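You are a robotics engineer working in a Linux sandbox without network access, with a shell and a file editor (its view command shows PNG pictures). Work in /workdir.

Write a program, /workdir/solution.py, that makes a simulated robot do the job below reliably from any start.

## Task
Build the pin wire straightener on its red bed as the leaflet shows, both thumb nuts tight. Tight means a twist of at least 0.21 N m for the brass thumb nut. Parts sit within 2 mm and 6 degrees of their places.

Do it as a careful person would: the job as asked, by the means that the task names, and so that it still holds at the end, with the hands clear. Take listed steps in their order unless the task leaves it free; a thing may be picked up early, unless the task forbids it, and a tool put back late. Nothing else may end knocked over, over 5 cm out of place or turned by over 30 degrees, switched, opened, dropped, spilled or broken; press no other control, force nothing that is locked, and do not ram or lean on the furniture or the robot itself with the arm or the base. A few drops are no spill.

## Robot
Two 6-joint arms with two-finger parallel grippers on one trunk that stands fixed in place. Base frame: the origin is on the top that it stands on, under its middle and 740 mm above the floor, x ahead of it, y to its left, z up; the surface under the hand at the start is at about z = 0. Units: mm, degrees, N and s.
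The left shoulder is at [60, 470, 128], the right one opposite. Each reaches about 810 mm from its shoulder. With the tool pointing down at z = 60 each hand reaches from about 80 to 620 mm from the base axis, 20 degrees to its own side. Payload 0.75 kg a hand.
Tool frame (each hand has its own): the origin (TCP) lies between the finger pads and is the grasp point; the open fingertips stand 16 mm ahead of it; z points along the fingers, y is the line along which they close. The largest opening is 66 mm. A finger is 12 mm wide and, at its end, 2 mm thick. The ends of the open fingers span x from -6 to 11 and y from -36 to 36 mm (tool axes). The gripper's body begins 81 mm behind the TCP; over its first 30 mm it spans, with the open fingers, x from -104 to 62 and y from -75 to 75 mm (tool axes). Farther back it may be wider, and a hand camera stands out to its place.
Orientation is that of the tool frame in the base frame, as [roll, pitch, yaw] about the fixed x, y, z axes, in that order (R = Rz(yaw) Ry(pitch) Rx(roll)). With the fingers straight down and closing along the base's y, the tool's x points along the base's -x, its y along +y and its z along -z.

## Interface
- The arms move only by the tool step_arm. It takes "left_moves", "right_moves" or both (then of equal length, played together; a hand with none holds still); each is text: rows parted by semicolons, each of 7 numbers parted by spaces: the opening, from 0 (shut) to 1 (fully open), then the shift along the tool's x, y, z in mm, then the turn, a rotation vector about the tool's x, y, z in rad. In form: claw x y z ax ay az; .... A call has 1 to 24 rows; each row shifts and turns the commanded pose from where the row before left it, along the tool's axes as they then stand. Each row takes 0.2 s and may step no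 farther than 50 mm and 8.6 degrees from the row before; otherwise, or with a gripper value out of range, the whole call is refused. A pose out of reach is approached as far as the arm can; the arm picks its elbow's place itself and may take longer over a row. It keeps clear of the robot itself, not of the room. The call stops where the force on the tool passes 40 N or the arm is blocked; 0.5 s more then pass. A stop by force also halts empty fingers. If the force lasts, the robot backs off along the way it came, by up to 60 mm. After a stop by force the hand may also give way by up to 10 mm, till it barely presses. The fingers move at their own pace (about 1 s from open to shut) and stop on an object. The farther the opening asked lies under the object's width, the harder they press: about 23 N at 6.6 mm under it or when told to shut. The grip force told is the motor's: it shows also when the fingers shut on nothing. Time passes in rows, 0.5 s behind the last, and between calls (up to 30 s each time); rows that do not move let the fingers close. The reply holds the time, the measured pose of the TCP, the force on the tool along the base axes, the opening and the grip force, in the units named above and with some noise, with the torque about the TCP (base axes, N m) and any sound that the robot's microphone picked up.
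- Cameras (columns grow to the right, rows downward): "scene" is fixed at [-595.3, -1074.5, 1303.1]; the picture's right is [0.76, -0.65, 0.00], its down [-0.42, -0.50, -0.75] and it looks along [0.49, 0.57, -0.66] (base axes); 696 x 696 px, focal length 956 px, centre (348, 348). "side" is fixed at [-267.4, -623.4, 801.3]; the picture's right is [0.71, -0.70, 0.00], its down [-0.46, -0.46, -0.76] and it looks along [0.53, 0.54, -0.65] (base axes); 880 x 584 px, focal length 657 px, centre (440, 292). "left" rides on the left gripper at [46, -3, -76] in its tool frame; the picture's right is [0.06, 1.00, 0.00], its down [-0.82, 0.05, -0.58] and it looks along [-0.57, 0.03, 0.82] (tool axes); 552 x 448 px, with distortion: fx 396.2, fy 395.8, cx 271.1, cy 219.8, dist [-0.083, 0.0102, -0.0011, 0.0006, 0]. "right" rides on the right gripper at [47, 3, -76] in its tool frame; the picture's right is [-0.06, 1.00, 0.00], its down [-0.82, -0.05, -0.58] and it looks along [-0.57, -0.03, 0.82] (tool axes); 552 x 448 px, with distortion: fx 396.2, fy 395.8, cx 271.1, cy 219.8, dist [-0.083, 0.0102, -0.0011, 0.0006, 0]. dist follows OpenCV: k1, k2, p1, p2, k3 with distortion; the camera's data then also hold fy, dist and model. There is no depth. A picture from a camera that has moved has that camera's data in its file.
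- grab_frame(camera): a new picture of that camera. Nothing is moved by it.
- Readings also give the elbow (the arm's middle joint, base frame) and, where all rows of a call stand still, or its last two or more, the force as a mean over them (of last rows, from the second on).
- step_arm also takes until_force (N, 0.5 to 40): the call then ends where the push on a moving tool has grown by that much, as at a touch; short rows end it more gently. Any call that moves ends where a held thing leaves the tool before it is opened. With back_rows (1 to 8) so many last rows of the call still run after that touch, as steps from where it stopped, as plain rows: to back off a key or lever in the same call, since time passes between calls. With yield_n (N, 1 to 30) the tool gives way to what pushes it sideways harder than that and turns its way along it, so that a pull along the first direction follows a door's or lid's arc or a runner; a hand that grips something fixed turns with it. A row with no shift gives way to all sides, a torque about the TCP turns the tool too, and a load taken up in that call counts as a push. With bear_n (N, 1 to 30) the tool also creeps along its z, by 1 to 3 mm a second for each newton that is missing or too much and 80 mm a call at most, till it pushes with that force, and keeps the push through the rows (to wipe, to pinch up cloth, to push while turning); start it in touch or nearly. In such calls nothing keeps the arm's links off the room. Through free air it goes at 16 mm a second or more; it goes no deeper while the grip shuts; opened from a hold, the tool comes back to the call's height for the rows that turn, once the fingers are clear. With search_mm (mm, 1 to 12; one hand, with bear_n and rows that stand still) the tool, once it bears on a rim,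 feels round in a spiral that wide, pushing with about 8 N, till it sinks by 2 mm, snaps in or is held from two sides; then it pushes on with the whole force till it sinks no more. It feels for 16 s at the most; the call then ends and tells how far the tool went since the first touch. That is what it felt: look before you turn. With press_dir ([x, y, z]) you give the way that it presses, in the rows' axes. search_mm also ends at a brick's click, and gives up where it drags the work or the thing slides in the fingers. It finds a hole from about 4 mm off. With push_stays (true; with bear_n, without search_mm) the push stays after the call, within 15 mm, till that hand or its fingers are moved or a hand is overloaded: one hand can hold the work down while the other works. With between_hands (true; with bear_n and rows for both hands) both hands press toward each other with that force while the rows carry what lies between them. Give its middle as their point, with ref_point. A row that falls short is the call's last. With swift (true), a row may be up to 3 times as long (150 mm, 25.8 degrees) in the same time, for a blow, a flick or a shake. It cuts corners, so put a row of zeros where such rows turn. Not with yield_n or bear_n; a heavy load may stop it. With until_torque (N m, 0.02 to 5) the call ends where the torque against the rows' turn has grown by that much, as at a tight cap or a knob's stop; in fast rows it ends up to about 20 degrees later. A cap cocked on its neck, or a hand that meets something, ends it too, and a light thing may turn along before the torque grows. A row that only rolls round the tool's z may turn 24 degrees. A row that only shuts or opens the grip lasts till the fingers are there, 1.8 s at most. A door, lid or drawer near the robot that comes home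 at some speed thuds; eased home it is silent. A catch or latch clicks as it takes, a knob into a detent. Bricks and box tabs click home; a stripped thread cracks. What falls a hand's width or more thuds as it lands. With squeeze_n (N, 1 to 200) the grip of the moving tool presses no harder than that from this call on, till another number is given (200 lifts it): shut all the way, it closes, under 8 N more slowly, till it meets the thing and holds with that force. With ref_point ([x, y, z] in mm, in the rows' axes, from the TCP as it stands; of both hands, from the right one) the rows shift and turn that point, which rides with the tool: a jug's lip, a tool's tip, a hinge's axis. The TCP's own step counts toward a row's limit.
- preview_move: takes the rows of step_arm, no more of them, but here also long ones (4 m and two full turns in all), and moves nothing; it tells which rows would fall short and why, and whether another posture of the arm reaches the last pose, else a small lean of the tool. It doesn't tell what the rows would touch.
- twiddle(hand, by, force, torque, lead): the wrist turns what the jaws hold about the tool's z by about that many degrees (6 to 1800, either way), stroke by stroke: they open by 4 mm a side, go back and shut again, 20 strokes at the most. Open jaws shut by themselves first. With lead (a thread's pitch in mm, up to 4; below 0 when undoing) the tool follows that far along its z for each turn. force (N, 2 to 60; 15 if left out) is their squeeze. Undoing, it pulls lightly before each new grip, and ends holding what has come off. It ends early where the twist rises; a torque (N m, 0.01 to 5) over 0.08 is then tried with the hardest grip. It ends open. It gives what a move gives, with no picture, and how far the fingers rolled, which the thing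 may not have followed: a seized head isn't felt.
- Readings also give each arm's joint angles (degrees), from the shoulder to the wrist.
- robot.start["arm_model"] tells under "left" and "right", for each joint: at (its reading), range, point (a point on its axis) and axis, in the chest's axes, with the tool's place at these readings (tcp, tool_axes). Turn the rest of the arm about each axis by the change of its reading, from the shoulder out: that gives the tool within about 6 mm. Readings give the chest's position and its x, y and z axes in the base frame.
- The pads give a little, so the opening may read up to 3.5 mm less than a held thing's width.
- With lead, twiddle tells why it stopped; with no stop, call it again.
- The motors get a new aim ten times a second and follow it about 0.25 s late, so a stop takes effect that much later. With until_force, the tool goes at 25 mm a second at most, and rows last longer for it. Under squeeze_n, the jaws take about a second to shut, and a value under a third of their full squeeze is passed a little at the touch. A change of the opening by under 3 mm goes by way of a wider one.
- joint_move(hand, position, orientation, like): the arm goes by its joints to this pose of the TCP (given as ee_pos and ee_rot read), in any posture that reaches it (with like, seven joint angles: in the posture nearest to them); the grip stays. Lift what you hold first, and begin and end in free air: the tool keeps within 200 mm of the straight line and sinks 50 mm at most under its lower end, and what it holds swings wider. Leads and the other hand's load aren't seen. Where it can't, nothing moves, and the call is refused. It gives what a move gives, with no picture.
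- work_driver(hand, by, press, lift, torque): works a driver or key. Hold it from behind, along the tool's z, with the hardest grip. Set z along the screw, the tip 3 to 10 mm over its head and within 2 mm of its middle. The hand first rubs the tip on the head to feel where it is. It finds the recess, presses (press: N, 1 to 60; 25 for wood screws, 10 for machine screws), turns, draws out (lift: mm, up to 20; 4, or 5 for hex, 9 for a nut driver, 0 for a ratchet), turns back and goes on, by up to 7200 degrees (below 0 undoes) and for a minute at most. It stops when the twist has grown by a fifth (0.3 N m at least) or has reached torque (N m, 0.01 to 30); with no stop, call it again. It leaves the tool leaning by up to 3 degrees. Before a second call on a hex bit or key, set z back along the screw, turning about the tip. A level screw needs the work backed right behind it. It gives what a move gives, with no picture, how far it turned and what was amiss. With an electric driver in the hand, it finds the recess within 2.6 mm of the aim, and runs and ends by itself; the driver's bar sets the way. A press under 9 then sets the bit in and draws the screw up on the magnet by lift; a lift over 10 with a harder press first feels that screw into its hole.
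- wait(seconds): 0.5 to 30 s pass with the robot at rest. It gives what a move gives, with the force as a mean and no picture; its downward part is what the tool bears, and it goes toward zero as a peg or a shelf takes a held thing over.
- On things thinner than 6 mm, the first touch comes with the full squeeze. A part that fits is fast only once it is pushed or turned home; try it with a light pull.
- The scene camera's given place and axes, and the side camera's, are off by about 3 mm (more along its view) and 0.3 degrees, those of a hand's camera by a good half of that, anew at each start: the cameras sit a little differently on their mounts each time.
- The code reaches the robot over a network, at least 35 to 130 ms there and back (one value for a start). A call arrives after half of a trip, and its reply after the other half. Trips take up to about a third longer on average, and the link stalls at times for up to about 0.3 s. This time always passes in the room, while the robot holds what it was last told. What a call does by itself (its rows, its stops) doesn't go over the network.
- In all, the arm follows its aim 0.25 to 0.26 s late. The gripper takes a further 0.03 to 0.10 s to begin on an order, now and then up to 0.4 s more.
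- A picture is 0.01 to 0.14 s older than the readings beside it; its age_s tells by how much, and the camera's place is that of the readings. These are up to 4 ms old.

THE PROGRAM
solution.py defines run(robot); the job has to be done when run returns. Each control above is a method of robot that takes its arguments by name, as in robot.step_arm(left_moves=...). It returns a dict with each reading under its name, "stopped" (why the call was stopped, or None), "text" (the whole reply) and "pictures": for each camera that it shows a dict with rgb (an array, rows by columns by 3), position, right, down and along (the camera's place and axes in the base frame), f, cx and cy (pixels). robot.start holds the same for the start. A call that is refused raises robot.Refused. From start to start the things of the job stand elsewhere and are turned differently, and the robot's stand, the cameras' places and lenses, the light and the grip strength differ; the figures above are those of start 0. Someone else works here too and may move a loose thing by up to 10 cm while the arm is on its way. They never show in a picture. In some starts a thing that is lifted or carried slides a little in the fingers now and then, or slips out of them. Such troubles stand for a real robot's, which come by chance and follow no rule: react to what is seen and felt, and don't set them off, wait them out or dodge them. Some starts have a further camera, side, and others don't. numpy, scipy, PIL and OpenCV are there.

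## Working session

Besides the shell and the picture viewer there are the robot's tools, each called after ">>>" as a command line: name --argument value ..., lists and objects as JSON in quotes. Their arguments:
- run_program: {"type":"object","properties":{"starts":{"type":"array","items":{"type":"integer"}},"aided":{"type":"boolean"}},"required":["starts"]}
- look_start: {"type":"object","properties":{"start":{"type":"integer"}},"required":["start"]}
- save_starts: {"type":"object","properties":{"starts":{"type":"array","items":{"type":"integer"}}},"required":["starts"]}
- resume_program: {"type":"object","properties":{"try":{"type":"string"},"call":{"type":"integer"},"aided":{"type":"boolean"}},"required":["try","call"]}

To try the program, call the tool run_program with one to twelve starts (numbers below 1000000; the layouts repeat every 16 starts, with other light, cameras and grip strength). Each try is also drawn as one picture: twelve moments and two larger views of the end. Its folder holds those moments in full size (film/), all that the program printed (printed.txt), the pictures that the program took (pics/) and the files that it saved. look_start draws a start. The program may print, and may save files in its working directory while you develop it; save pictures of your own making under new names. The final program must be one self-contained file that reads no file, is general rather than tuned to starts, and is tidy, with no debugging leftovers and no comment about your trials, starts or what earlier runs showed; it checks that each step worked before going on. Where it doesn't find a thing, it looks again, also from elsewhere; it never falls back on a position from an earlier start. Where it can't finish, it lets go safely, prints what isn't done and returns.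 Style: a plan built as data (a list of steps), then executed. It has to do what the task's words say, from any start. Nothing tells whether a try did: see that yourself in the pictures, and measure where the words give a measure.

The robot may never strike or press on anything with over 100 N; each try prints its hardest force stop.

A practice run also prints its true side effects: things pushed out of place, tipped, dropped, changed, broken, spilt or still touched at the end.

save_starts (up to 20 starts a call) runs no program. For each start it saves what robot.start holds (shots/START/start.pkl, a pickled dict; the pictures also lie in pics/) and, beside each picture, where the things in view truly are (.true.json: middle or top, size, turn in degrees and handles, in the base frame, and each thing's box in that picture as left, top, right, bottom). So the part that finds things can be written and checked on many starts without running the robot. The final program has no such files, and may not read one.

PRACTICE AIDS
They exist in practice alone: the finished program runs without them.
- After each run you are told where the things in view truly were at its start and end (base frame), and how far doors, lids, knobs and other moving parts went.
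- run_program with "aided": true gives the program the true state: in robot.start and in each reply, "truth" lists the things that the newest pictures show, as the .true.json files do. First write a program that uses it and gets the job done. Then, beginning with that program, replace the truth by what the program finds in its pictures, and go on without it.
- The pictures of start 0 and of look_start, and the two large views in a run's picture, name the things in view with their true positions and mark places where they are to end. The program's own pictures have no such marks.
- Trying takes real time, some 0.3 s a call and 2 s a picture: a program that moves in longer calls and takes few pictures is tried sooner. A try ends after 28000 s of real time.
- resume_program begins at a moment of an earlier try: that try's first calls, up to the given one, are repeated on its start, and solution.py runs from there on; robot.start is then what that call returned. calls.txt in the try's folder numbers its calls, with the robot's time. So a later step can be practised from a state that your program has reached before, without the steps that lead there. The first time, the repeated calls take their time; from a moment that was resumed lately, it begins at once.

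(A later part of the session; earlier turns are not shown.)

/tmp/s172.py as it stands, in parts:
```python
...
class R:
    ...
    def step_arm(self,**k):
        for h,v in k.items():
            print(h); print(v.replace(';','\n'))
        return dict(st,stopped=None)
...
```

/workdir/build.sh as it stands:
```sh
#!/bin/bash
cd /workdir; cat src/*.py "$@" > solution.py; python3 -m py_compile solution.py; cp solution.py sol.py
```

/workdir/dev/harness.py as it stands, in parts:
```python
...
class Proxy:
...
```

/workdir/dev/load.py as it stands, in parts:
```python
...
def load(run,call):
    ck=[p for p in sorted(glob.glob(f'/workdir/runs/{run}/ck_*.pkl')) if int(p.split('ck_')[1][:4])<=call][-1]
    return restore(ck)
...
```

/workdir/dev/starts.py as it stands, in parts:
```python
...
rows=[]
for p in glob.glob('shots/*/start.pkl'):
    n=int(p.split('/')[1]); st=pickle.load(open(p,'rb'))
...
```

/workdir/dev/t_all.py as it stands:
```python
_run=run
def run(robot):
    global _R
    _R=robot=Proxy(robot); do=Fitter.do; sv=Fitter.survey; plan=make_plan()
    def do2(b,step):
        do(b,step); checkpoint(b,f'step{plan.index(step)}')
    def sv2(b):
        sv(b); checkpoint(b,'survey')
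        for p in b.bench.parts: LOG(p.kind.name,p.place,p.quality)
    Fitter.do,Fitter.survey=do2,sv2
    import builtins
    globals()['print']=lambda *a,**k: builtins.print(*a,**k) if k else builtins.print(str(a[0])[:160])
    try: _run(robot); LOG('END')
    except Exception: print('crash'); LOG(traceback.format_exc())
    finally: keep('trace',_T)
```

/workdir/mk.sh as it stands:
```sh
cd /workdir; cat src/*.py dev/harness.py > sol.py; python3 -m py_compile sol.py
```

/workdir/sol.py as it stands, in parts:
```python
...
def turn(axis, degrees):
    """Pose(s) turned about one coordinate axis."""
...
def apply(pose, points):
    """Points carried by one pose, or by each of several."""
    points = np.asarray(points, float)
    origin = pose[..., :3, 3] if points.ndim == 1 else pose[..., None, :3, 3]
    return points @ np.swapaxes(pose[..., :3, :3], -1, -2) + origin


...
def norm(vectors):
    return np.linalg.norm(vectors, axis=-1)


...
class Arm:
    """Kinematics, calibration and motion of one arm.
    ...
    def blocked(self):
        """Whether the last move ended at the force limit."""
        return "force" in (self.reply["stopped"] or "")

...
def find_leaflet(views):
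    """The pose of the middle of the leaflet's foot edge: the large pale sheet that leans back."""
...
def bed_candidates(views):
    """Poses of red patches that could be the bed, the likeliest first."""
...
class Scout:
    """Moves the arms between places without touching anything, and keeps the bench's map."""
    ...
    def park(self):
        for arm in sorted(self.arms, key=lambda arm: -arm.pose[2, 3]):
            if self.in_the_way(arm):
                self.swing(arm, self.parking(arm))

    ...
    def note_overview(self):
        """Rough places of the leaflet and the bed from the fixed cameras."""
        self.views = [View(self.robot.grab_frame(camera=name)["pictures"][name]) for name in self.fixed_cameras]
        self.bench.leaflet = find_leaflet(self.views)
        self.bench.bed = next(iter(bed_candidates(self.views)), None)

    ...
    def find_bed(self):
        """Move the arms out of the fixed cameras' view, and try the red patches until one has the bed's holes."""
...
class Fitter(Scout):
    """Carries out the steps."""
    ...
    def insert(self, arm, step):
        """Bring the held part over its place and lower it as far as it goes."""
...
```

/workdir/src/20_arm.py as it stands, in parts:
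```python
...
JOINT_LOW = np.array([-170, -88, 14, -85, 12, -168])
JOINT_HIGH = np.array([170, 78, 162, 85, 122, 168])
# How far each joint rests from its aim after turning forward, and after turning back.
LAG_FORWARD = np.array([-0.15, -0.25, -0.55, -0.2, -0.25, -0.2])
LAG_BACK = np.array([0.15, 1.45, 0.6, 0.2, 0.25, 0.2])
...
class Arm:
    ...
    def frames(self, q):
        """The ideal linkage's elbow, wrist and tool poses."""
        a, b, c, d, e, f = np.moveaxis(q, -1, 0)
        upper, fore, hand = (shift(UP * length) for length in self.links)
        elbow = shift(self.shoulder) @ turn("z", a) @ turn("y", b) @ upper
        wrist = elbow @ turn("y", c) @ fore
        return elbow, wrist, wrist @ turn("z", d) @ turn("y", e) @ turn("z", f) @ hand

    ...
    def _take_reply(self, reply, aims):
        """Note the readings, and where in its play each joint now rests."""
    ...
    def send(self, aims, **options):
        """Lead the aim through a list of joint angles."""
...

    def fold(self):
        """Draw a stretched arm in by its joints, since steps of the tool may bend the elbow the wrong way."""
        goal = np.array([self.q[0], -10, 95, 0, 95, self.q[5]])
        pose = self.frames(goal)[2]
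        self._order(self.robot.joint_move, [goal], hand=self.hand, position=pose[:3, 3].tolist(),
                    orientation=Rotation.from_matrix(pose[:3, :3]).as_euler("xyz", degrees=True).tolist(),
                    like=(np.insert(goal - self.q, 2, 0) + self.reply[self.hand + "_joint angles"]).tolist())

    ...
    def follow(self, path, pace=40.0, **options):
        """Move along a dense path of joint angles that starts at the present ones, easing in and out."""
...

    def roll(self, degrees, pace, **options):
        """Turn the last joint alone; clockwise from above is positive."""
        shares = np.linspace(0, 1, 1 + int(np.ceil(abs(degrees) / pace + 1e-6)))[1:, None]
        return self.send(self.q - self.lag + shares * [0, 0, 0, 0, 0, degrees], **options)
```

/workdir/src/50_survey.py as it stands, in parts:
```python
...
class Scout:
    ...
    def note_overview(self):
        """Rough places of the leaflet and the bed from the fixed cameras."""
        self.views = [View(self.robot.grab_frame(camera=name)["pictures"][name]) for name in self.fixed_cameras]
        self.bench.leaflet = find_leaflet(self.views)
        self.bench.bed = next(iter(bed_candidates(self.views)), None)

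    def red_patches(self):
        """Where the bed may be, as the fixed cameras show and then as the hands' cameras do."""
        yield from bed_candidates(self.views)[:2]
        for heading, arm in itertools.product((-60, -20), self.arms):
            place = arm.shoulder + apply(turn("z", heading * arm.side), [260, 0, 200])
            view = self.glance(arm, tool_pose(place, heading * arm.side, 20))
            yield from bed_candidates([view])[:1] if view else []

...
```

>>> run_program --starts '[172]' --aided true

```text
start 172: the program ran to its end; ended at 130 s after 82 calls; force stops 0; side effects: none; picture: runs/041_start172/film.png
truly, at the start (base frame, mm): roller axle middle [380.0, 324.0, 34.0], turned -90.0 degrees; brass spacer middle [262.0, -32.0, 5.0], turned 92.0 degrees; grooved roller middle [197.0, -222.0, 9.0], turned 115.0 degrees; roller axle middle [380.0, 282.0, 34.0], turned -90.0 degrees; brass spacer middle [313.0, 229.0, 5.0], turned 98.0 degrees; grooved roller middle [281.0, -473.0, 9.0], turned 29.0 degrees; roller axle middle [380.0, 240.0, 34.0], turned -90.0 degrees; brass spacer middle [401.0, -46.0, 5.0], turned 164.0 degrees; grooved roller middle [493.0, -411.0, 9.0], turned 42.0 degrees; roller axle middle [380.0, 198.0, 34.0], turned -90.0 degrees; brass spacer middle [425.0, 104.0, 5.0], turned 119.0 degrees; grooved roller middle [31.0, -326.0, 9.0], turned 56.0 degrees; roller axle middle [380.0, 156.0, 34.0], turned -90.0 degrees; brass spacer middle [450.0, -70.0, 5.0], turned 64.0 degrees; grooved roller middle [166.0, -360.0, 9.0], turned -127.0 degrees; black bridge plate middle [400.0, -330.0, 21.0], turned -90.0 degrees
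truly, at the end (base frame, mm): roller axle middle [380.0, 324.0, 34.0], turned -90.0 degrees; brass spacer middle [262.0, -32.0, 5.0], turned 92.0 degrees; grooved roller middle [197.0, -222.0, 9.0], turned 115.0 degrees; roller axle middle [380.0, 282.0, 34.0], turned -90.0 degrees; brass spacer middle [313.0, 229.0, 5.0], turned 98.0 degrees; grooved roller middle [281.0, -473.0, 9.0], turned 29.0 degrees; roller axle middle [380.0, 240.0, 34.0], turned -90.0 degrees; brass spacer middle [401.0, -46.0, 5.0], turned 164.0 degrees; grooved roller middle [493.0, -411.0, 9.0], turned 42.0 degrees; roller axle middle [380.0, 198.0, 34.0], turned -90.0 degrees; brass spacer middle [425.0, 104.0, 5.0], turned 119.0 degrees; grooved roller middle [31.0, -326.0, 9.0], turned 56.0 degrees; roller axle middle [380.0, 156.0, 34.0], turned -90.0 degrees; brass spacer middle [450.0, -70.0, 5.0], turned 64.0 degrees; grooved roller middle [166.0, -360.0, 9.0], turned -127.0 degrees; black bridge plate middle [400.0, -330.0, 21.0], turned -90.0 degrees
```

```bash
cd /workdir && grep -v '  > ' $(ls -d runs/04*_start172 | tail -1)/out.txt | cut -c1-200 | head -90
```

```text
[1 3] EXIT 0 (56.0, 10.1, 122.0, False, 0.0) (7.0, 105.8, 96.2, False, 2.7)
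[3 6]    back -5.8 (54.6, 18.5, 115.4, False, 6.3)
[5 10]    back -3.8 (54.4, 16.0, 116.6, False, 9.7)
[7 13]    back -4.7 (46.6, 17.0, 115.8, False, 12.9)
[9 16]    back -7.6 (46.3, 20.9, 114.3, False, 15.9)
[11 19]    back -6.0 (40.6, 19.4, 114.6, False, 18.8)
[13 22]    back -7.1 (48.4, 18.9, 115.1, False, 21.8)
[15 25]    back -4.8 (52.0, 16.3, 116.3, False, 25.0)
[17 28]    back -4.7 (47.1, 15.8, 116.7, False, 28.1)
[19 31]    back -3.7 (46.3, 16.3, 116.6, False, 31.1)
[21 34]    back -4.1 (44.2, 16.6, 116.1, False, 34.1)
[23 37]    back -7.1 (44.5, 19.3, 114.6, False, 37.1)
[25 40]    back -5.7 (55.0, 18.2, 115.4, False, 40.2)
[27 44]    back -8.3 (51.1, 21.1, 114.2, False, 43.5)
[29 47]    back -6.0 (44.4, 19.2, 114.8, False, 46.6)
[31 50]    back -3.9 (54.8, 14.8, 117.7, False, 49.7)
[33 53]    back -5.8 (42.0, 18.5, 115.0, False, 52.8)
[35 56]    back -6.4 (51.8, 18.7, 115.1, False, 55.9)
[37 59]    back -6.4 (54.0, 19.6, 114.5, False, 59.1)
[39 62]    back -3.2 (48.1, 17.7, 115.4, False, 62.4)
[41 65]    back -5.5 (41.2, 14.4, 117.2, False, 65.3)
[43 68]    back -6.5 (53.0, 20.1, 114.6, False, 68.4)
[45 72]    back -6.3 (44.1, 18.2, 115.1, False, 71.5)
[47 74]    back -7.6 (47.8, 20.5, 114.1, False, 74.5)
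[49 78]    back -5.8 (51.5, 16.1, 116.5, False, 77.7)
[51 81]    back -3.8 (52.6, 17.3, 116.0, False, 80.9)
[53 84]    back -6.8 (52.1, 19.7, 114.9, False, 84.2)
[55 87]    back -4.1 (52.3, 14.9, 117.0, False, 87.4)
[57 90]    back -4.1 (41.4, 17.8, 115.5, False, 90.5)
[59 94]    back -7.7 (53.2, 20.1, 114.6, False, 93.5)
[61 97]    back -7.8 (47.4, 20.1, 114.7, False, 96.7)
[63 100]    back -4.5 (40.4, 16.4, 116.5, False, 99.6)
[65 103]    back -6.6 (51.0, 18.7, 115.1, False, 102.7)
[67 106]    back -7.6 (44.4, 22.3, 113.2, False, 105.7)
[69 109]    back -4.2 (49.8, 16.7, 116.0, False, 108.8)
[71 112]    back -7.4 (54.7, 19.2, 114.9, False, 112.0)
[73 115]    back -3.8 (47.4, 17.2, 115.8, False, 115.2)
[75 118]    back -7.9 (46.6, 18.5, 115.1, False, 118.3)
[77 121]    back -6.2 (40.6, 18.1, 115.4, False, 121.2)
[79 124]    back -6.7 (54.1, 19.4, 114.9, False, 124.2)
[81 128]    back -7.5 (53.4, 19.2, 115.0, False, 127.6)
```

```bash
cd /workdir && cp old/src_033/20_arm.py src/20_arm.py && python3 - <<'E'
def sub(path, old, new):
    s=open(path).read(); assert s.count(old)==1,(path,old); open(path,'w').write(s.replace(old,new))
sub('src/20_arm.py','''    def roll(self, degrees''','''    def fold(self):
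        """Bend a stretched arm.  With the wrist at the end of its range, the elbow can only give way upward."""
        cocked = np.array([*self.q[:4], WRIST_END + 2, self.q[5]])
        self.follow(np.linspace(self.q, cocked, 10))
        self.send(self.q - self.lag + np.linspace(0, 1, 12)[:, None] ** 2 * [0, -15, 30, 0, 0, 0])

    def roll(self, degrees''')
sub('src/20_arm.py','''JOINT_HIGH = np.array([170, 78, 162, 85, 122, 168])
''','''JOINT_HIGH = np.array([170, 78, 162, 85, 122, 168])
WRIST_END = 126.0
''')
E
cat > dev/t_park.py <<'E'

_T=[]
def TRACE(a,before,aim):
    if a.hand=='right': print(a.reply[a.hand+'_joint angles'],a.reply['stopped'],a.reply[a.hand+'_contact_force'],a.reply['time'])
def run(robot):
    global _R
    _R=robot=Proxy(robot)
    f=Fitter(robot); f.red_patches=lambda:[]; a=f.arms[1]
    rng=np.random.default_rng(int.from_bytes(os.urandom(4),'big'))
    if a.reply['right_joint angles'][3]<11:
        d=rng.uniform(0,1.5); print('in',round(d,2))
        _,w,t=a.frames(a.q); out=(w[:3,3]-a.shoulder); out=out/norm(out)@t[:3,:3]
        a._take_reply(robot.step_arm(right_moves=';'.join(['1 %.3f %.3f %.3f 0 0 0'%tuple(-out*d/3)]*3)),np.array([a.q]))
    try: f.find_bed()
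    except Trouble as t: print(t)
E
./build.sh dev/harness.py dev/t_park.py
```

```text
(no output)
```

>>> run_program --starts '[172,172]' --aided true

```text
start 172: the program ran to its end; ended at 11 s after 9 calls; force stops 0; side effects: none; picture: runs/042_start172/film.png
truly, at the start (base frame, mm): roller axle middle [380.0, 324.0, 34.0], turned -90.0 degrees; brass spacer middle [262.0, -32.0, 5.0], turned 92.0 degrees; grooved roller middle [197.0, -222.0, 9.0], turned 115.0 degrees; roller axle middle [380.0, 282.0, 34.0], turned -90.0 degrees; brass spacer middle [313.0, 229.0, 5.0], turned 98.0 degrees; grooved roller middle [281.0, -473.0, 9.0], turned 29.0 degrees; roller axle middle [380.0, 240.0, 34.0], turned -90.0 degrees; brass spacer middle [401.0, -46.0, 5.0], turned 164.0 degrees; grooved roller middle [493.0, -411.0, 9.0], turned 42.0 degrees; roller axle middle [380.0, 198.0, 34.0], turned -90.0 degrees; brass spacer middle [425.0, 104.0, 5.0], turned 119.0 degrees; grooved roller middle [31.0, -326.0, 9.0], turned 56.0 degrees; roller axle middle [380.0, 156.0, 34.0], turned -90.0 degrees; brass spacer middle [450.0, -70.0, 5.0], turned 64.0 degrees; grooved roller middle [166.0, -360.0, 9.0], turned -127.0 degrees; black bridge plate middle [400.0, -330.0, 21.0], turned -90.0 degrees
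truly, at the end (base frame, mm): roller axle middle [380.0, 324.0, 34.0], turned -90.0 degrees; brass spacer middle [262.0, -32.0, 5.0], turned 92.0 degrees; grooved roller middle [197.0, -222.0, 9.0], turned 115.0 degrees; roller axle middle [380.0, 282.0, 34.0], turned -90.0 degrees; brass spacer middle [313.0, 229.0, 5.0], turned 98.0 degrees; grooved roller middle [281.0, -473.0, 9.0], turned 29.0 degrees; roller axle middle [380.0, 240.0, 34.0], turned -90.0 degrees; brass spacer middle [401.0, -46.0, 5.0], turned 164.0 degrees; grooved roller middle [493.0, -411.0, 9.0], turned 42.0 degrees; roller axle middle [380.0, 198.0, 34.0], turned -90.0 degrees; brass spacer middle [425.0, 104.0, 5.0], turned 119.0 degrees; grooved roller middle [31.0, -326.0, 9.0], turned 56.0 degrees; roller axle middle [380.0, 156.0, 34.0], turned -90.0 degrees; brass spacer middle [450.0, -70.0, 5.0], turned 64.0 degrees; grooved roller middle [166.0, -360.0, 9.0], turned -127.0 degrees; black bridge plate middle [400.0, -330.0, 21.0], turned -90.0 degrees
in 0.83
[56.0, 51.4, 0.0, 8.6, -0.1, 124.7, 55.6] None [5.2, 7.6, 6.2] 1.2
[56.0, 46.5, 0.0, 17.6, 0.0, 125.3, 55.7] None [1.6, 3.9, 0.6] 2.5
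[55.9, 30.8, 0.0, 48.2, 0.1, 124.7, 55.7] None [4.1, 5.9, 1.7] 5.5
[6.8, -22.6, 0.0, 106.7, 0.6, 95.3, 7.0] None [2.7, 0.0, 1.6] 10.7
the red bed is not to be seen
```

>>> run_program --starts '[172,19,1]' --aided true

```text
start 172: the program ran to its end; ended at 11 s after 9 calls; force stops 0; side effects: none; picture: runs/043_start172/film.png
truly, at the start (base frame, mm): roller axle middle [380.0, 324.0, 34.0], turned -90.0 degrees; brass spacer middle [262.0, -32.0, 5.0], turned 92.0 degrees; grooved roller middle [197.0, -222.0, 9.0], turned 115.0 degrees; roller axle middle [380.0, 282.0, 34.0], turned -90.0 degrees; brass spacer middle [313.0, 229.0, 5.0], turned 98.0 degrees; grooved roller middle [281.0, -473.0, 9.0], turned 29.0 degrees; roller axle middle [380.0, 240.0, 34.0], turned -90.0 degrees; brass spacer middle [401.0, -46.0, 5.0], turned 164.0 degrees; grooved roller middle [493.0, -411.0, 9.0], turned 42.0 degrees; roller axle middle [380.0, 198.0, 34.0], turned -90.0 degrees; brass spacer middle [425.0, 104.0, 5.0], turned 119.0 degrees; grooved roller middle [31.0, -326.0, 9.0], turned 56.0 degrees; roller axle middle [380.0, 156.0, 34.0], turned -90.0 degrees; brass spacer middle [450.0, -70.0, 5.0], turned 64.0 degrees; grooved roller middle [166.0, -360.0, 9.0], turned -127.0 degrees; black bridge plate middle [400.0, -330.0, 21.0], turned -90.0 degrees
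truly, at the end (base frame, mm): roller axle middle [380.0, 324.0, 34.0], turned -90.0 degrees; brass spacer middle [262.0, -32.0, 5.0], turned 92.0 degrees; grooved roller middle [197.0, -222.0, 9.0], turned 115.0 degrees; roller axle middle [380.0, 282.0, 34.0], turned -90.0 degrees; brass spacer middle [313.0, 229.0, 5.0], turned 98.0 degrees; grooved roller middle [281.0, -473.0, 9.0], turned 29.0 degrees; roller axle middle [380.0, 240.0, 34.0], turned -90.0 degrees; brass spacer middle [401.0, -46.0, 5.0], turned 164.0 degrees; grooved roller middle [493.0, -411.0, 9.0], turned 42.0 degrees; roller axle middle [380.0, 198.0, 34.0], turned -90.0 degrees; brass spacer middle [425.0, 104.0, 5.0], turned 119.0 degrees; grooved roller middle [31.0, -326.0, 9.0], turned 56.0 degrees; roller axle middle [380.0, 156.0, 34.0], turned -90.0 degrees; brass spacer middle [450.0, -70.0, 5.0], turned 64.0 degrees; grooved roller middle [166.0, -360.0, 9.0], turned -127.0 degrees; black bridge plate middle [400.0, -330.0, 21.0], turned -90.0 degrees
in 0.58
[56.0, 51.5, 0.0, 8.6, -0.1, 124.7, 55.6] None [5.5, 8.1, 6.4] 1.2
[56.0, 46.4, 0.0, 18.1, 0.0, 125.4, 55.7] None [2.0, 4.5, 0.8] 2.8
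[55.9, 31.2, 0.0, 47.6, -0.1, 125.2, 55.7] None [4.1, 5.8, 1.3] 5.7
[7.0, -22.7, 0.0, 106.6, 0.7, 95.3, 7.1] None [3.4, 0.5, 1.4] 10.9
the red bed is not to be seen

start 19: the program ran to its end; ended at 10 s after 8 calls; force stops 0; side effects: none; picture: runs/043_start19/film.png
truly, at the start (base frame, mm): roller axle middle [380.0, 324.0, 34.0], turned -90.0 degrees; brass spacer middle [410.0, -46.0, 5.0], turned 67.0 degrees; grooved roller middle [247.0, -90.0, 9.0], turned 65.0 degrees; roller axle middle [380.0, 282.0, 34.0], turned -90.0 degrees; brass spacer middle [323.0, 200.0, 5.0], turned -126.0 degrees; grooved roller middle [129.0, -172.0, 9.0], turned -170.0 degrees; roller axle middle [380.0, 240.0, 34.0], turned -90.0 degrees; brass spacer middle [238.0, 303.0, 5.0], turned 29.0 degrees; grooved roller middle [421.0, -102.0, 9.0], turned 57.0 degrees; roller axle middle [380.0, 198.0, 34.0], turned -90.0 degrees; brass spacer middle [263.0, 53.0, 5.0], turned -25.0 degrees; grooved roller middle [541.0, -357.0, 9.0], turned -178.0 degrees; roller axle middle [380.0, 156.0, 34.0], turned -90.0 degrees; brass spacer middle [103.0, 225.0, 5.0], turned -165.0 degrees; grooved roller middle [62.0, -295.0, 9.0], turned -96.0 degrees; black bridge plate middle [400.0, -330.0, 21.0], turned -90.0 degrees
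truly, at the end (base frame, mm): roller axle middle [380.0, 324.0, 34.0], turned -90.0 degrees; brass spacer middle [410.0, -46.0, 5.0], turned 67.0 degrees; grooved roller middle [247.0, -90.0, 9.0], turned 65.0 degrees; roller axle middle [380.0, 282.0, 34.0], turned -90.0 degrees; brass spacer middle [323.0, 200.0, 5.0], turned -126.0 degrees; grooved roller middle [129.0, -172.0, 9.0], turned -170.0 degrees; roller axle middle [380.0, 240.0, 34.0], turned -90.0 degrees; brass spacer middle [238.0, 303.0, 5.0], turned 29.0 degrees; grooved roller middle [421.0, -102.0, 9.0], turned 57.0 degrees; roller axle middle [380.0, 198.0, 34.0], turned -90.0 degrees; brass spacer middle [263.0, 53.0, 5.0], turned -25.0 degrees; grooved roller middle [541.0, -357.0, 9.0], turned -178.0 degrees; roller axle middle [380.0, 156.0, 34.0], turned -90.0 degrees; brass spacer middle [103.0, 225.0, 5.0], turned -165.0 degrees; grooved roller middle [62.0, -295.0, 9.0], turned -96.0 degrees; black bridge plate middle [400.0, -330.0, 21.0], turned -90.0 degrees
[63.9, 45.6, 0.0, 18.3, 0.1, 124.5, 63.6] None [0.9, 1.6, -1.0] 1.4
[63.8, 31.4, 0.0, 46.0, 0.1, 125.4, 63.6] None [3.5, 6.0, 2.2] 4.4
[7.0, -22.6, 0.0, 106.8, 0.5, 95.5, 7.0] None [2.2, 0.0, 1.6] 9.8
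the red bed is not to be seen

start 1: the program ran to its end; ended at 10 s after 8 calls; force stops 0; side effects: none; picture: runs/043_start1/film.png
truly, at the start (base frame, mm): roller axle middle [330.0, 324.0, 34.0], turned -90.0 degrees; brass spacer middle [271.0, 144.0, 5.0], turned -109.0 degrees; grooved roller middle [101.0, -238.0, 9.0], turned 156.0 degrees; roller axle middle [330.0, 282.0, 34.0], turned -90.0 degrees; brass spacer middle [422.0, 221.0, 5.0], turned -99.0 degrees; grooved roller middle [378.0, -128.0, 9.0], turned -108.0 degrees; roller axle middle [330.0, 240.0, 34.0], turned -90.0 degrees; brass spacer middle [521.0, 268.0, 5.0], turned 171.0 degrees; grooved roller middle [156.0, -25.0, 9.0], turned -124.0 degrees; roller axle middle [330.0, 198.0, 34.0], turned -90.0 degrees; brass spacer middle [192.0, 63.0, 5.0], turned 156.0 degrees; grooved roller middle [207.0, -452.0, 9.0], turned 40.0 degrees; roller axle middle [330.0, 156.0, 34.0], turned -90.0 degrees; brass spacer middle [217.0, 170.0, 5.0], turned -12.0 degrees; grooved roller middle [163.0, -156.0, 9.0], turned 146.0 degrees; black bridge plate middle [350.0, -330.0, 21.0], turned -90.0 degrees
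truly, at the end (base frame, mm): roller axle middle [330.0, 324.0, 34.0], turned -90.0 degrees; brass spacer middle [271.0, 144.0, 5.0], turned -109.0 degrees; grooved roller middle [101.0, -238.0, 9.0], turned 156.0 degrees; roller axle middle [330.0, 282.0, 34.0], turned -90.0 degrees; brass spacer middle [422.0, 221.0, 5.0], turned -99.0 degrees; grooved roller middle [378.0, -128.0, 9.0], turned -108.0 degrees; roller axle middle [330.0, 240.0, 34.0], turned -90.0 degrees; brass spacer middle [521.0, 268.0, 5.0], turned 171.0 degrees; grooved roller middle [156.0, -25.0, 9.0], turned -124.0 degrees; roller axle middle [330.0, 198.0, 34.0], turned -90.0 degrees; brass spacer middle [192.0, 63.0, 5.0], turned 156.0 degrees; grooved roller middle [207.0, -452.0, 9.0], turned 40.0 degrees; roller axle middle [330.0, 156.0, 34.0], turned -90.0 degrees; brass spacer middle [217.0, 170.0, 5.0], turned -12.0 degrees; grooved roller middle [163.0, -156.0, 9.0], turned 146.0 degrees; black bridge plate middle [350.0, -330.0, 21.0], turned -90.0 degrees
[55.6, 41.2, 0.0, 25.6, -0.1, 125.1, 55.3] None [4.2, 6.2, 2.1] 1.4
[55.5, 26.0, 0.0, 56.1, 0.0, 124.7, 55.4] None [3.4, 4.9, 2.2] 4.4
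[6.8, -22.5, 0.0, 106.2, 0.5, 95.7, 6.8] None [2.7, 1.2, 2.2] 9.4
the red bed is not to be seen
```

```bash
cd /workdir && cat dev/ends.py; mv runs/033_start172 runs/x033_start172; python3 dev/ends.py 033; mv runs/x033_start172 runs/033_start172; ls -t v | head -3
```

```text
"""clean runs: montage of the end view + last close-up of each nut, and a letter per picture"""
import sys,glob,json,re,cv2,numpy as np
tiles=[]
for d in sorted(glob.glob(f'/workdir/runs/{sys.argv[1]}_*'),key=lambda d:int(d.split('start')[-1])):
    s=int(d.split('start')[-1]); t=json.load(open(glob.glob(f'/workdir/shots/{s%16}/pics/*scene*.true.json')[0])) if False else None
    L=s%16; bed=np.array([280 if L in(0,1,6,7,8,11) else 330,{13:210,5:110,2:60}.get(L,-40 if L in(1,3,6,7,8,10,11,12,14) else 10),40.])
    cam=json.load(open(d+'/pics/000_scene.json')); r=bed-cam['position']
    px=np.array([r@cam['right'],r@cam['down']])/(r@cam['along'])*cam['f']+[cam['cx'],cam['cy']]
    end=cv2.imread(sorted(glob.glob(d+'/film/*.png'))[-1]); px*=end.shape[1]/(2*cam['cx'])
    crop=cv2.resize(cv2.getRectSubPix(end,(170,170),tuple(px)),(200,200),interpolation=cv2.INTER_CUBIC)
    pics=sorted(glob.glob(d+'/pics/*_left.json')+glob.glob(d+'/pics/*_right.json'),key=lambda p:int(p.split('/')[-1].split('_')[0]))
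    info=[(p,json.load(open(p))) for p in pics][2:]
    tip=lambda j:np.array(j['position'])+98*np.array(j['along'])
    near=lambda y:[p for p,j in info if np.linalg.norm(tip(j)[:2]-bed[:2]-[0,y])<45 and 135<j['position'][2]<160]
    row=[crop]+[cv2.resize(cv2.imread(near(y)[-1][:-4]+'png')[80:320,190:370],(150,200)) for y in(-98,98)]
    t=np.hstack(row); cv2.putText(t,str(s),(4,16),0,.55,(0,255,255),1); tiles.append(t)
    # H high view, L look before a grip, g grip on the table, b at the bed
    def letter(j):
        p=tip(j); at=abs(p[0]-bed[0])<45 and abs(p[1]-bed[1])<125
        return 'H' if j['position'][2]>235 else 'b' if at and p[2]>22 else 'L' if p[2]>(75 if p[1]>bed[1]+180 and abs(p[0]-bed[0]-50)<25 else 40) else 'g'
    w=''.join(letter(j) for p,j in info); k=w.index('Lg')
    print(s,w[k:],[info[k+m.start()][0].split('/')[-1][:-5] for m in re.finditer('H+',w[k:])])
while len(tiles)%3: tiles.append(tiles[0]*0)
cv2.imwrite('/workdir/v/a.png',np.vstack([np.hstack(tiles[i:i+3]) for i in range(0,len(tiles),3)]))
161 LgbbLgbbLgbbLgbbLgbbLgbbLgbbLgbbLgbbLgbbLgbbLgbbLgbbLgbbLgHLLLgLgHLgbbLgbbbLgbbbbbbbbbbbLgbbbbbbbbbbbb ['730_right', '787_right']
162 LgbbLgbbLgbbLgbbLgbbLgbbLgbbLgbbLgbbLgbbLgbbLgbbLgbbLgbbLgbbLgLgbbLLgbbbbbbbbbbbbbbLgbbbbbbbbbb []
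163 LgbbLgbbLgbbLgbbLgbbLgbbLgbbLgbbLgbbLgbbLLgbbLgbbLgbbLgbbLgbbLgbbbLgbbbbbbbbbbbLgbbbbbbbbbbb []
164 LgbbLgbbLgbbLgbbLgbbLgbbLgbbLgbbLgbbLgbbLgbbLgbbLgbbLgbbLgbbbLgbbbLgbbbbbbbbbbbLgbbbbbbbbbbb []
165 LgbbLgbbLgbbLgbbLgbbLgbbLgbbLgbbLgbbLgbbLgbbLgbbLgbbbLgbbLgbbLgLgbbLLgbbbbbbbbbbbbLgbbbbbbbbbbbb []
166 LgbbLgbbLgbbLgbbLgbbLgbbLgbbLgbbLgbbLgbbLgHLgbbLgbbLHLgbbLgbbLgHLLLgbbLgbbbLgbbbbbbbbbbbbbbLgHLgbbbbbbbbbbb ['584_right', '674_right', '776_right', '1045_left']
167 LgbbLgbbbbbbbbLgbbLgbbLgbbLgbbLgbbLgbbLgbbLgbbLgbbLgbbLgbbLgbbLgbbLgbbbLgbbbbbbbbbbbbbbbbbLgbbbbbbbbbbbb []
168 LgbbLgbbLgbbbbLgbbLgbbLgbbLgbbLgbbLgbbLgbbLgbbLgbbLgbbLgbbLgbbLgbbbLgbbbbbbbbbbLgbbbbbbbbbbbbb []
169 LgbbLgbbLgbbLgbbLgbbLgbbLgbbLgbbLgbbLgbbLgbbLgbbLgbbLgbbLgbbLgbbbLgbbbbbbbbbbbLgbbbbbbbbbbb []
170 LgbbLgbbLgbbLgbbLgbbLLHLgbbLgbbbbLgbbLgbbLgbbLgbbLgbbLgbbLgbbLgbbLgbbbLLgbbbbbbbbbbbLgbbbbbbbbbbb ['382_right']
171 LgbbLgbbLgbbLgbbLgbbLgbbLgbbLgbbLgbbLgbbLgbbLgbbLgHLgbbLgbbLgbbLgbbbLgbbbbbbbbbbbbbbLgbbbbbbbbbbbbbb ['668_right']
a.png
f172.png
a2.png
```

View /workdir/v/a.png

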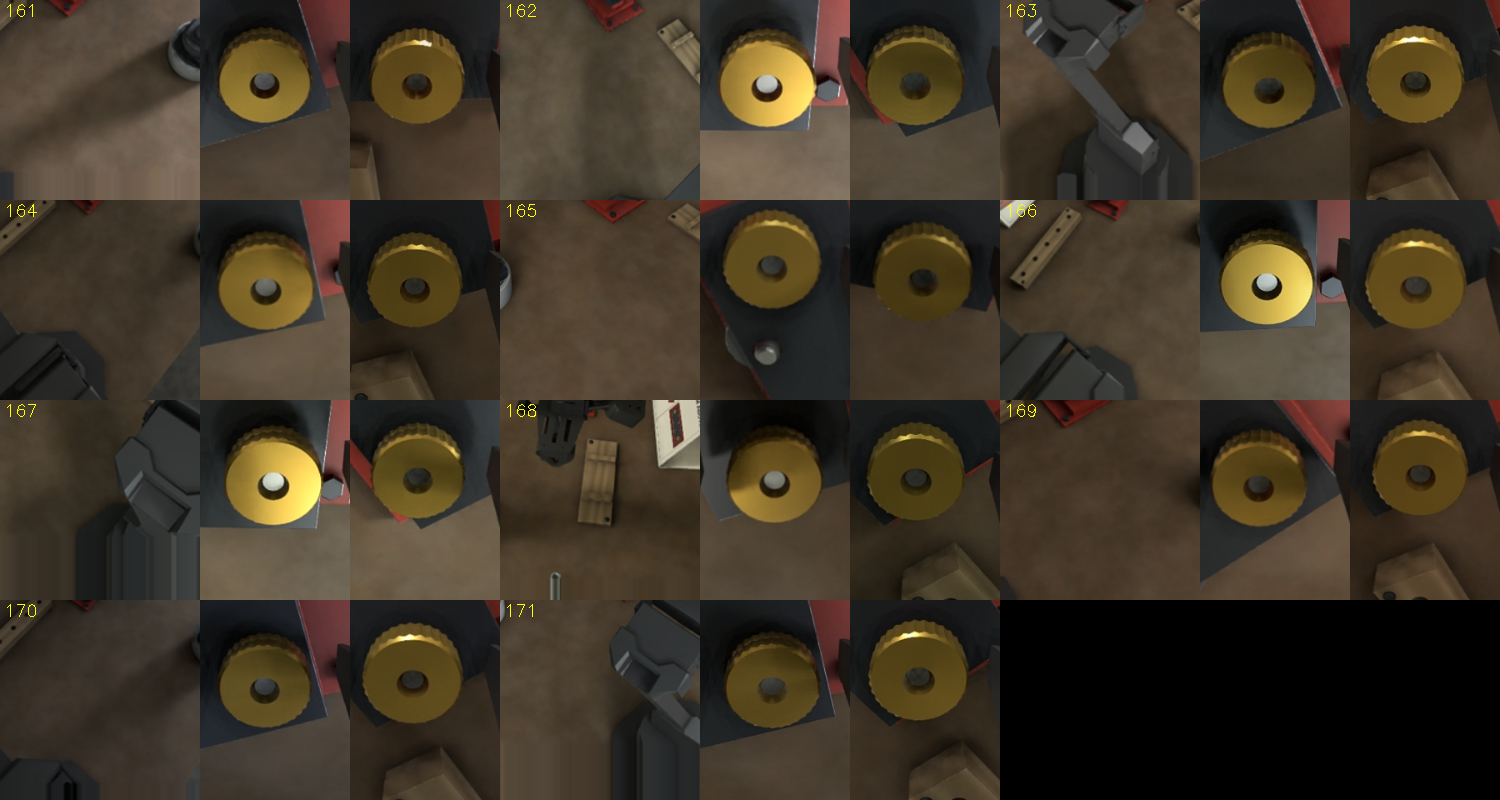

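```bash
cd /workdir && ./mk.sh && cat > dev/t_overview.py <<'E'
"""offline: overview (bed, leaflet) and park clearance on all saved starts"""
import pickle,sys,glob,numpy as np
sys.path.insert(0,'/workdir')
import sol
from sol import *
np.set_printoptions(precision=0,suppress=True,linewidth=150)
def one(n):
    st=pickle.load(open('shots/%d/start.pkl'%n,'rb'))
    class R:
        start=st
        class Refused(Exception): pass
        def grab_frame(self,camera): return st
        def step_arm(self,**k): return dict(st,stopped=None)
    log=[]; sol.LOG=lambda *a: log.append(a)
    s=Scout(R()); s.note_overview()
    L=n%16; bed=np.array([280 if L in(0,1,6,7,8,11) else 330,{13:210,5:110,2:60}.get(L,-40 if L in(1,3,6,7,8,10,11,12,14) else 10)])
    try: s.park(); r='ok'
    except Exception as e: r=repr(e)
    return n,len(s.views),s.bench.leaflet[:2,3]-bed,None if s.bench.bed is None else s.bench.bed[:2,3]-bed,r,[(a[3],float(a[4]),float(a[5])) for a in log if a[0]=='  swing']
from multiprocessing import Pool
ns=sorted(int(p.split('/')[1]) for p in glob.glob('shots/*/start.pkl'))
with Pool(4) as p:
    for r in p.imap(one,ns): print(*r)
E
python3 dev/t_overview.py
```

```text
0 2 [191. -28.] [-4. -1.] ok [(0, 0.0, 25.0), (0, 0.0, 25.0)]
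1 2 [157. -67.] [-12. -12.] ok [(0, 0.0, 25.0), (4, -3.6, 18.9)]
2 2 [172.  28.] [-13. -10.] ok [(0, 0.0, 25.0), (0, 0.0, 25.0)]
3 2 [181.  45.] [-1.  8.] ok [(0, 0.0, 25.0), (0, 0.0, 25.0)]
4 2 [176.  -8.] [-2. -6.] ok [(0, 0.0, 25.0), (0, 0.0, 25.0)]
5 2 [179. 113.] [-4.  4.] ok [(0, 0.0, 25.0), (0, 0.0, 25.0)]
6 2 [168.  67.] [-7. -8.] ok [(4, -0.8, 23.2), (0, 0.0, 25.0)]
7 2 [214.  97.] [-3. -8.] ok [(4, -2.3, 22.7), (0, 0.0, 25.0)]
8 2 [161. -34.] [-10.   7.] ok [(0, 0.0, 25.0), (0, 0.0, 25.0)]
9 2 [195. -12.] [-4. -7.] ok [(0, 0.0, 25.0), (0, 0.0, 25.0)]
10 2 [182. -11.] [-4. 12.] ok [(0, 0.0, 25.0), (0, 0.0, 25.0)]
11 2 [201.  54.] [-3.  5.] ok [(0, 0.0, 25.0), (0, 0.0, 25.0)]
12 2 [208.  55.] [-1.  4.] ok [(0, 0.0, 25.0), (0, 0.0, 25.0)]
13 2 [175. -25.] [-8. -4.] ok [(0, 0.0, 25.0), (0, 0.0, 25.0)]
14 2 [167. -82.] [-4. -7.] ok [(0, 0.0, 25.0), (0, -1.4, 23.6)]
15 2 [178.  15.] [-10.  -8.] ok [(0, 0.0, 25.0), (0, 0.0, 25.0)]
19 2 [174.  44.] [-3.  0.] ok [(0, 0.0, 25.0), (0, 0.0, 25.0)]
20 2 [175.  -5.] [ -8. -12.] ok [(0, 0.0, 25.0), (0, 0.0, 25.0)]
172 2 [204.  46.] [-5. 46.] ok [(0, 0.0, 25.0), (0, 0.0, 25.0)]
1000 2 [171. -33.] [-8. -3.] ok [(0, 0.0, 25.0), (0, 0.0, 25.0)]
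1001 2 [194. -18.] [-2.  4.] ok [(0, 0.0, 25.0), (0, 0.0, 25.0)]
1002 2 [182.   0.] [  8. -11.] ok [(0, 0.0, 25.0), (4, -5.1, 19.2)]
1003 2 [208.  49.] [-4.  1.] ok [(0, 0.0, 25.0), (0, 0.0, 25.0)]
1004 2 [199.  54.] [-1. -0.] ok [(0, 0.0, 25.0), (0, 0.0, 25.0)]
1005 2 [171. -29.] [-2.  1.] ok [(0, 0.0, 25.0), (0, 0.0, 25.0)]
1006 2 [174. -65.] [-2.  2.] ok [(0, 0.0, 25.0), (0, 0.0, 25.0)]
1007 2 [180.  17.] [-8. -7.] ok [(0, 0.0, 25.0)]
1008 2 [191. -37.] [ -7. -12.] ok [(0, 0.0, 25.0), (0, 0.0, 25.0)]
1009 2 [157. -60.] [-6.  8.] ok [(0, 0.0, 25.0), (0, 0.0, 25.0)]
1010 2 [189.  40.] [-3. -0.] ok [(0, 0.0, 25.0), (0, 0.0, 25.0)]
1011 2 [185.  53.] [-3. -4.] ok [(0, 0.0, 25.0), (0, 0.0, 25.0)]
1012 2 [179. -14.] [ -4. -15.] ok [(0, 0.0, 25.0), (0, 0.0, 25.0)]
1013 2 [174. 102.] [2. 1.] ok [(0, 0.0, 25.0), (0, 0.0, 25.0)]
1014 2 [161.  76.] [ 5. -4.] ok [(0, 0.0, 25.0), (0, 0.0, 25.0)]
1015 2 [184.  83.] [-18.   9.] ok [(0, 0.0, 25.0), (0, 0.0, 25.0)]
1016 2 [161. -31.] [-8. 10.] ok [(0, 0.0, 25.0), (0, 0.0, 25.0)]
1017 2 [199. -13.] [2. 6.] ok [(0, 0.0, 25.0), (0, 0.0, 25.0)]
1018 2 [182. -12.] [-10. -16.] ok [(4, -8.3, 13.6), (0, 0.0, 25.0)]
1019 2 [193.  51.] [-10. -11.] ok [(0, 0.0, 25.0), (4, -5.8, 19.2)]
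1020 2 [190.  49.] [-0.  4.] ok [(0, 0.0, 25.0), (0, 0.0, 25.0)]
1021 2 [169. -34.] [-6. -4.] ok [(0, 0.0, 25.0), (0, 0.0, 25.0)]
1022 2 [175. -66.] [0. 3.] ok [(0, 0.0, 25.0), (0, 0.0, 25.0)]
1023 2 [181.   5.] [ 0. -0.] ok [(0, 0.0, 25.0), (0, 0.0, 25.0)]
1024 2 [185. -21.] [-6. -6.] ok [(0, 0.0, 25.0), (0, 0.0, 25.0)]
1025 2 [159. -59.] [-16.  -3.] ok [(0, 0.0, 25.0), (0, 0.0, 25.0)]
1026 2 [168.  36.] [-14.   1.] ok [(0, 0.0, 25.0), (0, 0.0, 25.0)]
1027 2 [187.  54.] [ 0. -8.] ok [(4, -0.5, 22.8), (0, 0.0, 25.0)]
1028 2 [173. -19.] [-10.  -6.] ok [(0, 0.0, 25.0), (0, 0.0, 25.0)]
1029 2 [182. 106.] [ 6. -7.] ok [(0, 0.0, 25.0), (0, 0.0, 25.0)]
1030 2 [166.  73.] [-7.  4.] ok [(0, 0.0, 25.0), (0, 0.0, 25.0)]
1031 2 [192. 100.] [-8.  8.] ok [(0, 0.0, 25.0), (0, 0.0, 25.0)]
1032 2 [171. -36.] [-9. -9.] ok [(4, -2.0, 22.4), (0, 0.0, 25.0)]
1033 2 [181. -12.] [-6. -9.] ok [(0, 0.0, 25.0), (0, 0.0, 25.0)]
1034 2 [182.   1.] [-12.  -7.] ok [(4, -2.0, 23.0), (0, 0.0, 25.0)]
1035 2 [208.  52.] [-2.  3.] ok [(0, 0.0, 25.0), (0, 0.0, 25.0)]
1036 2 [205.  50.] [ 2. -7.] ok [(4, -1.4, 23.6), (0, 0.0, 25.0)]
1037 2 [167. -38.] [ -9. -10.] ok [(0, 0.0, 25.0), (0, 0.0, 25.0)]
1038 2 [169. -77.] [-2. -5.] ok [(0, 0.0, 25.0), (0, 0.0, 25.0)]
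1039 2 [198.  30.] [ 3. -9.] ok [(0, 0.0, 25.0), (0, 0.0, 25.0)]
```

```bash
cd /workdir; sed -e "s/    class R:/    st['pictures'].pop('side',None)\n    class R:/" dev/t_overview.py > /tmp/o2.py && python3 /tmp/o2.py | cut -c1-80 | paste - - | column -t -s$'\t'
```

```text
(no output)
```

```bash
cd /workdir && python3 /tmp/o2.py | cut -c1-34 | paste - - -; grep -l "'side'" dev/*.py | head
```

```text
0 1 [191. -26.] [-6. -1.] ok [(0, 	1 1 [157. -70.] [-12. -12.] ok [(0	2 1 [171.  25.] [-13. -10.] ok [(0
3 1 [177.  43.] [-10.  72.] ok [(0	4 1 [180.  -6.] [-1.  6.] ok [(0, 	5 1 [179. 112.] [-16.  -2.] ok [(0
6 1 [167.  67.] [-7. -8.] ok [(4, 	7 1 [214. 100.] [5. 1.] ok [(0, 0.	8 1 [163. -36.] [-10.   7.] ok [(0
9 1 [183. -21.] [-4. -7.] ok [(0, 	10 1 [194.  -7.] [-19. 100.] ok [(	11 1 [202.  56.] [-3.  5.] ok [(0,
12 1 [204.  53.] [-4. -0.] ok [(0,	13 1 [163. -30.] [-8. -4.] ok [(0,	14 1 [169. -85.] [-4. -7.] ok [(0,
15 1 [178.   6.] [-10.  -8.] ok [(	19 1 [173.  43.] [   7. -109.] Tro	20 1 [171. -21.] [ -8. -12.] ok [(
172 1 [204.  46.] [-5. 46.] ok [(0	1000 1 [161. -35.] [-8.  6.] ok [(	1001 1 [188. -15.] [-2.  4.] ok [(
1002 1 [178. -35.] [  8. -11.] ok 	1003 1 [185.  34.] [-4.  2.] ok [(	1004 1 [196.  54.] [ 0. -3.] ok [(
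1005 1 [169. -29.] [-2.  1.] ok [(	1006 1 [176. -78.] [  1. -10.] ok 	1007 1 [182.  17.] [-9.  9.] ok [(
1008 1 [189. -39.] [ -7. -12.] ok 	1009 1 [157. -59.] [-6.  8.] ok [(	1010 1 [178.  34.] [-3. -0.] ok [(
1011 1 [166.  18.] [ 7. -1.] ok [(	1012 1 [167.  -9.] [-9.  1.] ok [(	1013 1 [175. 102.] [-14. -10.] ok 
1014 1 [209.  52.] [ 5. -4.] ok [(	1015 1 [185. 101.] [-18.   9.] ok 	1016 1 [163. -30.] [-8. 10.] ok [(
1017 1 [201. -12.] [2. 6.] ok [(0,	1018 1 [185. -12.] [-10. -16.] ok 	1019 1 [192.  39.] [-10. -11.] ok 
1020 1 [200.  -6.] [-0.  4.] ok [(	1021 1 [170. -32.] [-10.  -1.] ok 	1022 1 [173. -75.] [-5.  2.] ok [(
1023 1 [182.   6.] [-9. 90.] ok [(	1024 1 [181. -22.] [-7. 11.] ok [(	1025 1 [165. -62.] [-4.  6.] ok [(
1026 1 [165.  37.] [-14.   1.] ok 	1027 1 [167. -31.] [ 0. -8.] ok [(	1028 1 [175. -18.] [-10.  -6.] ok 
1029 1 [182. 105.] [ 6. -7.] ok [(	1030 1 [167.  71.] [-7.  4.] ok [(	1031 1 [191. 100.] [-8.  8.] ok [(
1032 1 [167. -37.] [-9. -9.] ok [(	1033 1 [180. -11.] [-10.  10.] ok 	1034 1 [181.  -4.] [-12.  -7.] ok 
1035 1 [202.  36.] [-2.  3.] ok [(	1036 1 [202.  49.] [-6. 65.] ok [(	1037 1 [167. -35.] [-4. -7.] ok [(
1038 1 [171. -73.] [-2. -5.] ok [(	1039 1 [190.  25.] [-8. 78.] ok [(	
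dev/collect.py
dev/off.py
dev/resurvey.py
dev/t_ik.py
```

```bash
cd /workdir && python3 - <<'E'
def sub(path, old, new):
    s=open(path).read(); assert s.count(old)==1,(path,old); open(path,'w').write(s.replace(old,new))
sub('src/50_survey.py','''        """Rough places of the leaflet and the bed from the fixed cameras."""
''','''        """Begin the map anew with the fixed cameras' views and the leaflet's rough place."""
''')
sub('src/50_survey.py','''        self.bench.leaflet = find_leaflet(self.views)
        self.bench.bed = next(iter(bed_candidates(self.views)), None)
''','''        self.bench.leaflet, self.bench.bed = find_leaflet(self.views), None
''')
sub('src/50_survey.py','''            place = arm.shoulder + apply(turn("z", heading * arm.side), [260, 0, 200])
''','''            self.bench.bed = None
            place = arm.shoulder + apply(turn("z", heading * arm.side), [260, 0, 200])
''')
E
cat > dev/t_noside.py <<'E'

_run2=run
def run(robot):
    robot.start['pictures'].pop('side',None)
    assert 'side' not in robot.start['pictures']
    _run2(robot)
E
./build.sh dev/harness.py dev/t_all.py dev/t_noside.py; ./mk.sh; python3 /tmp/o2.py | grep -v 'ok \[(0, 0.0, 25.0), (0, 0.0, 25.0)\]'
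```

```text
1007 1 [182.  17.] None ok [(0, 0.0, 25.0)]
```

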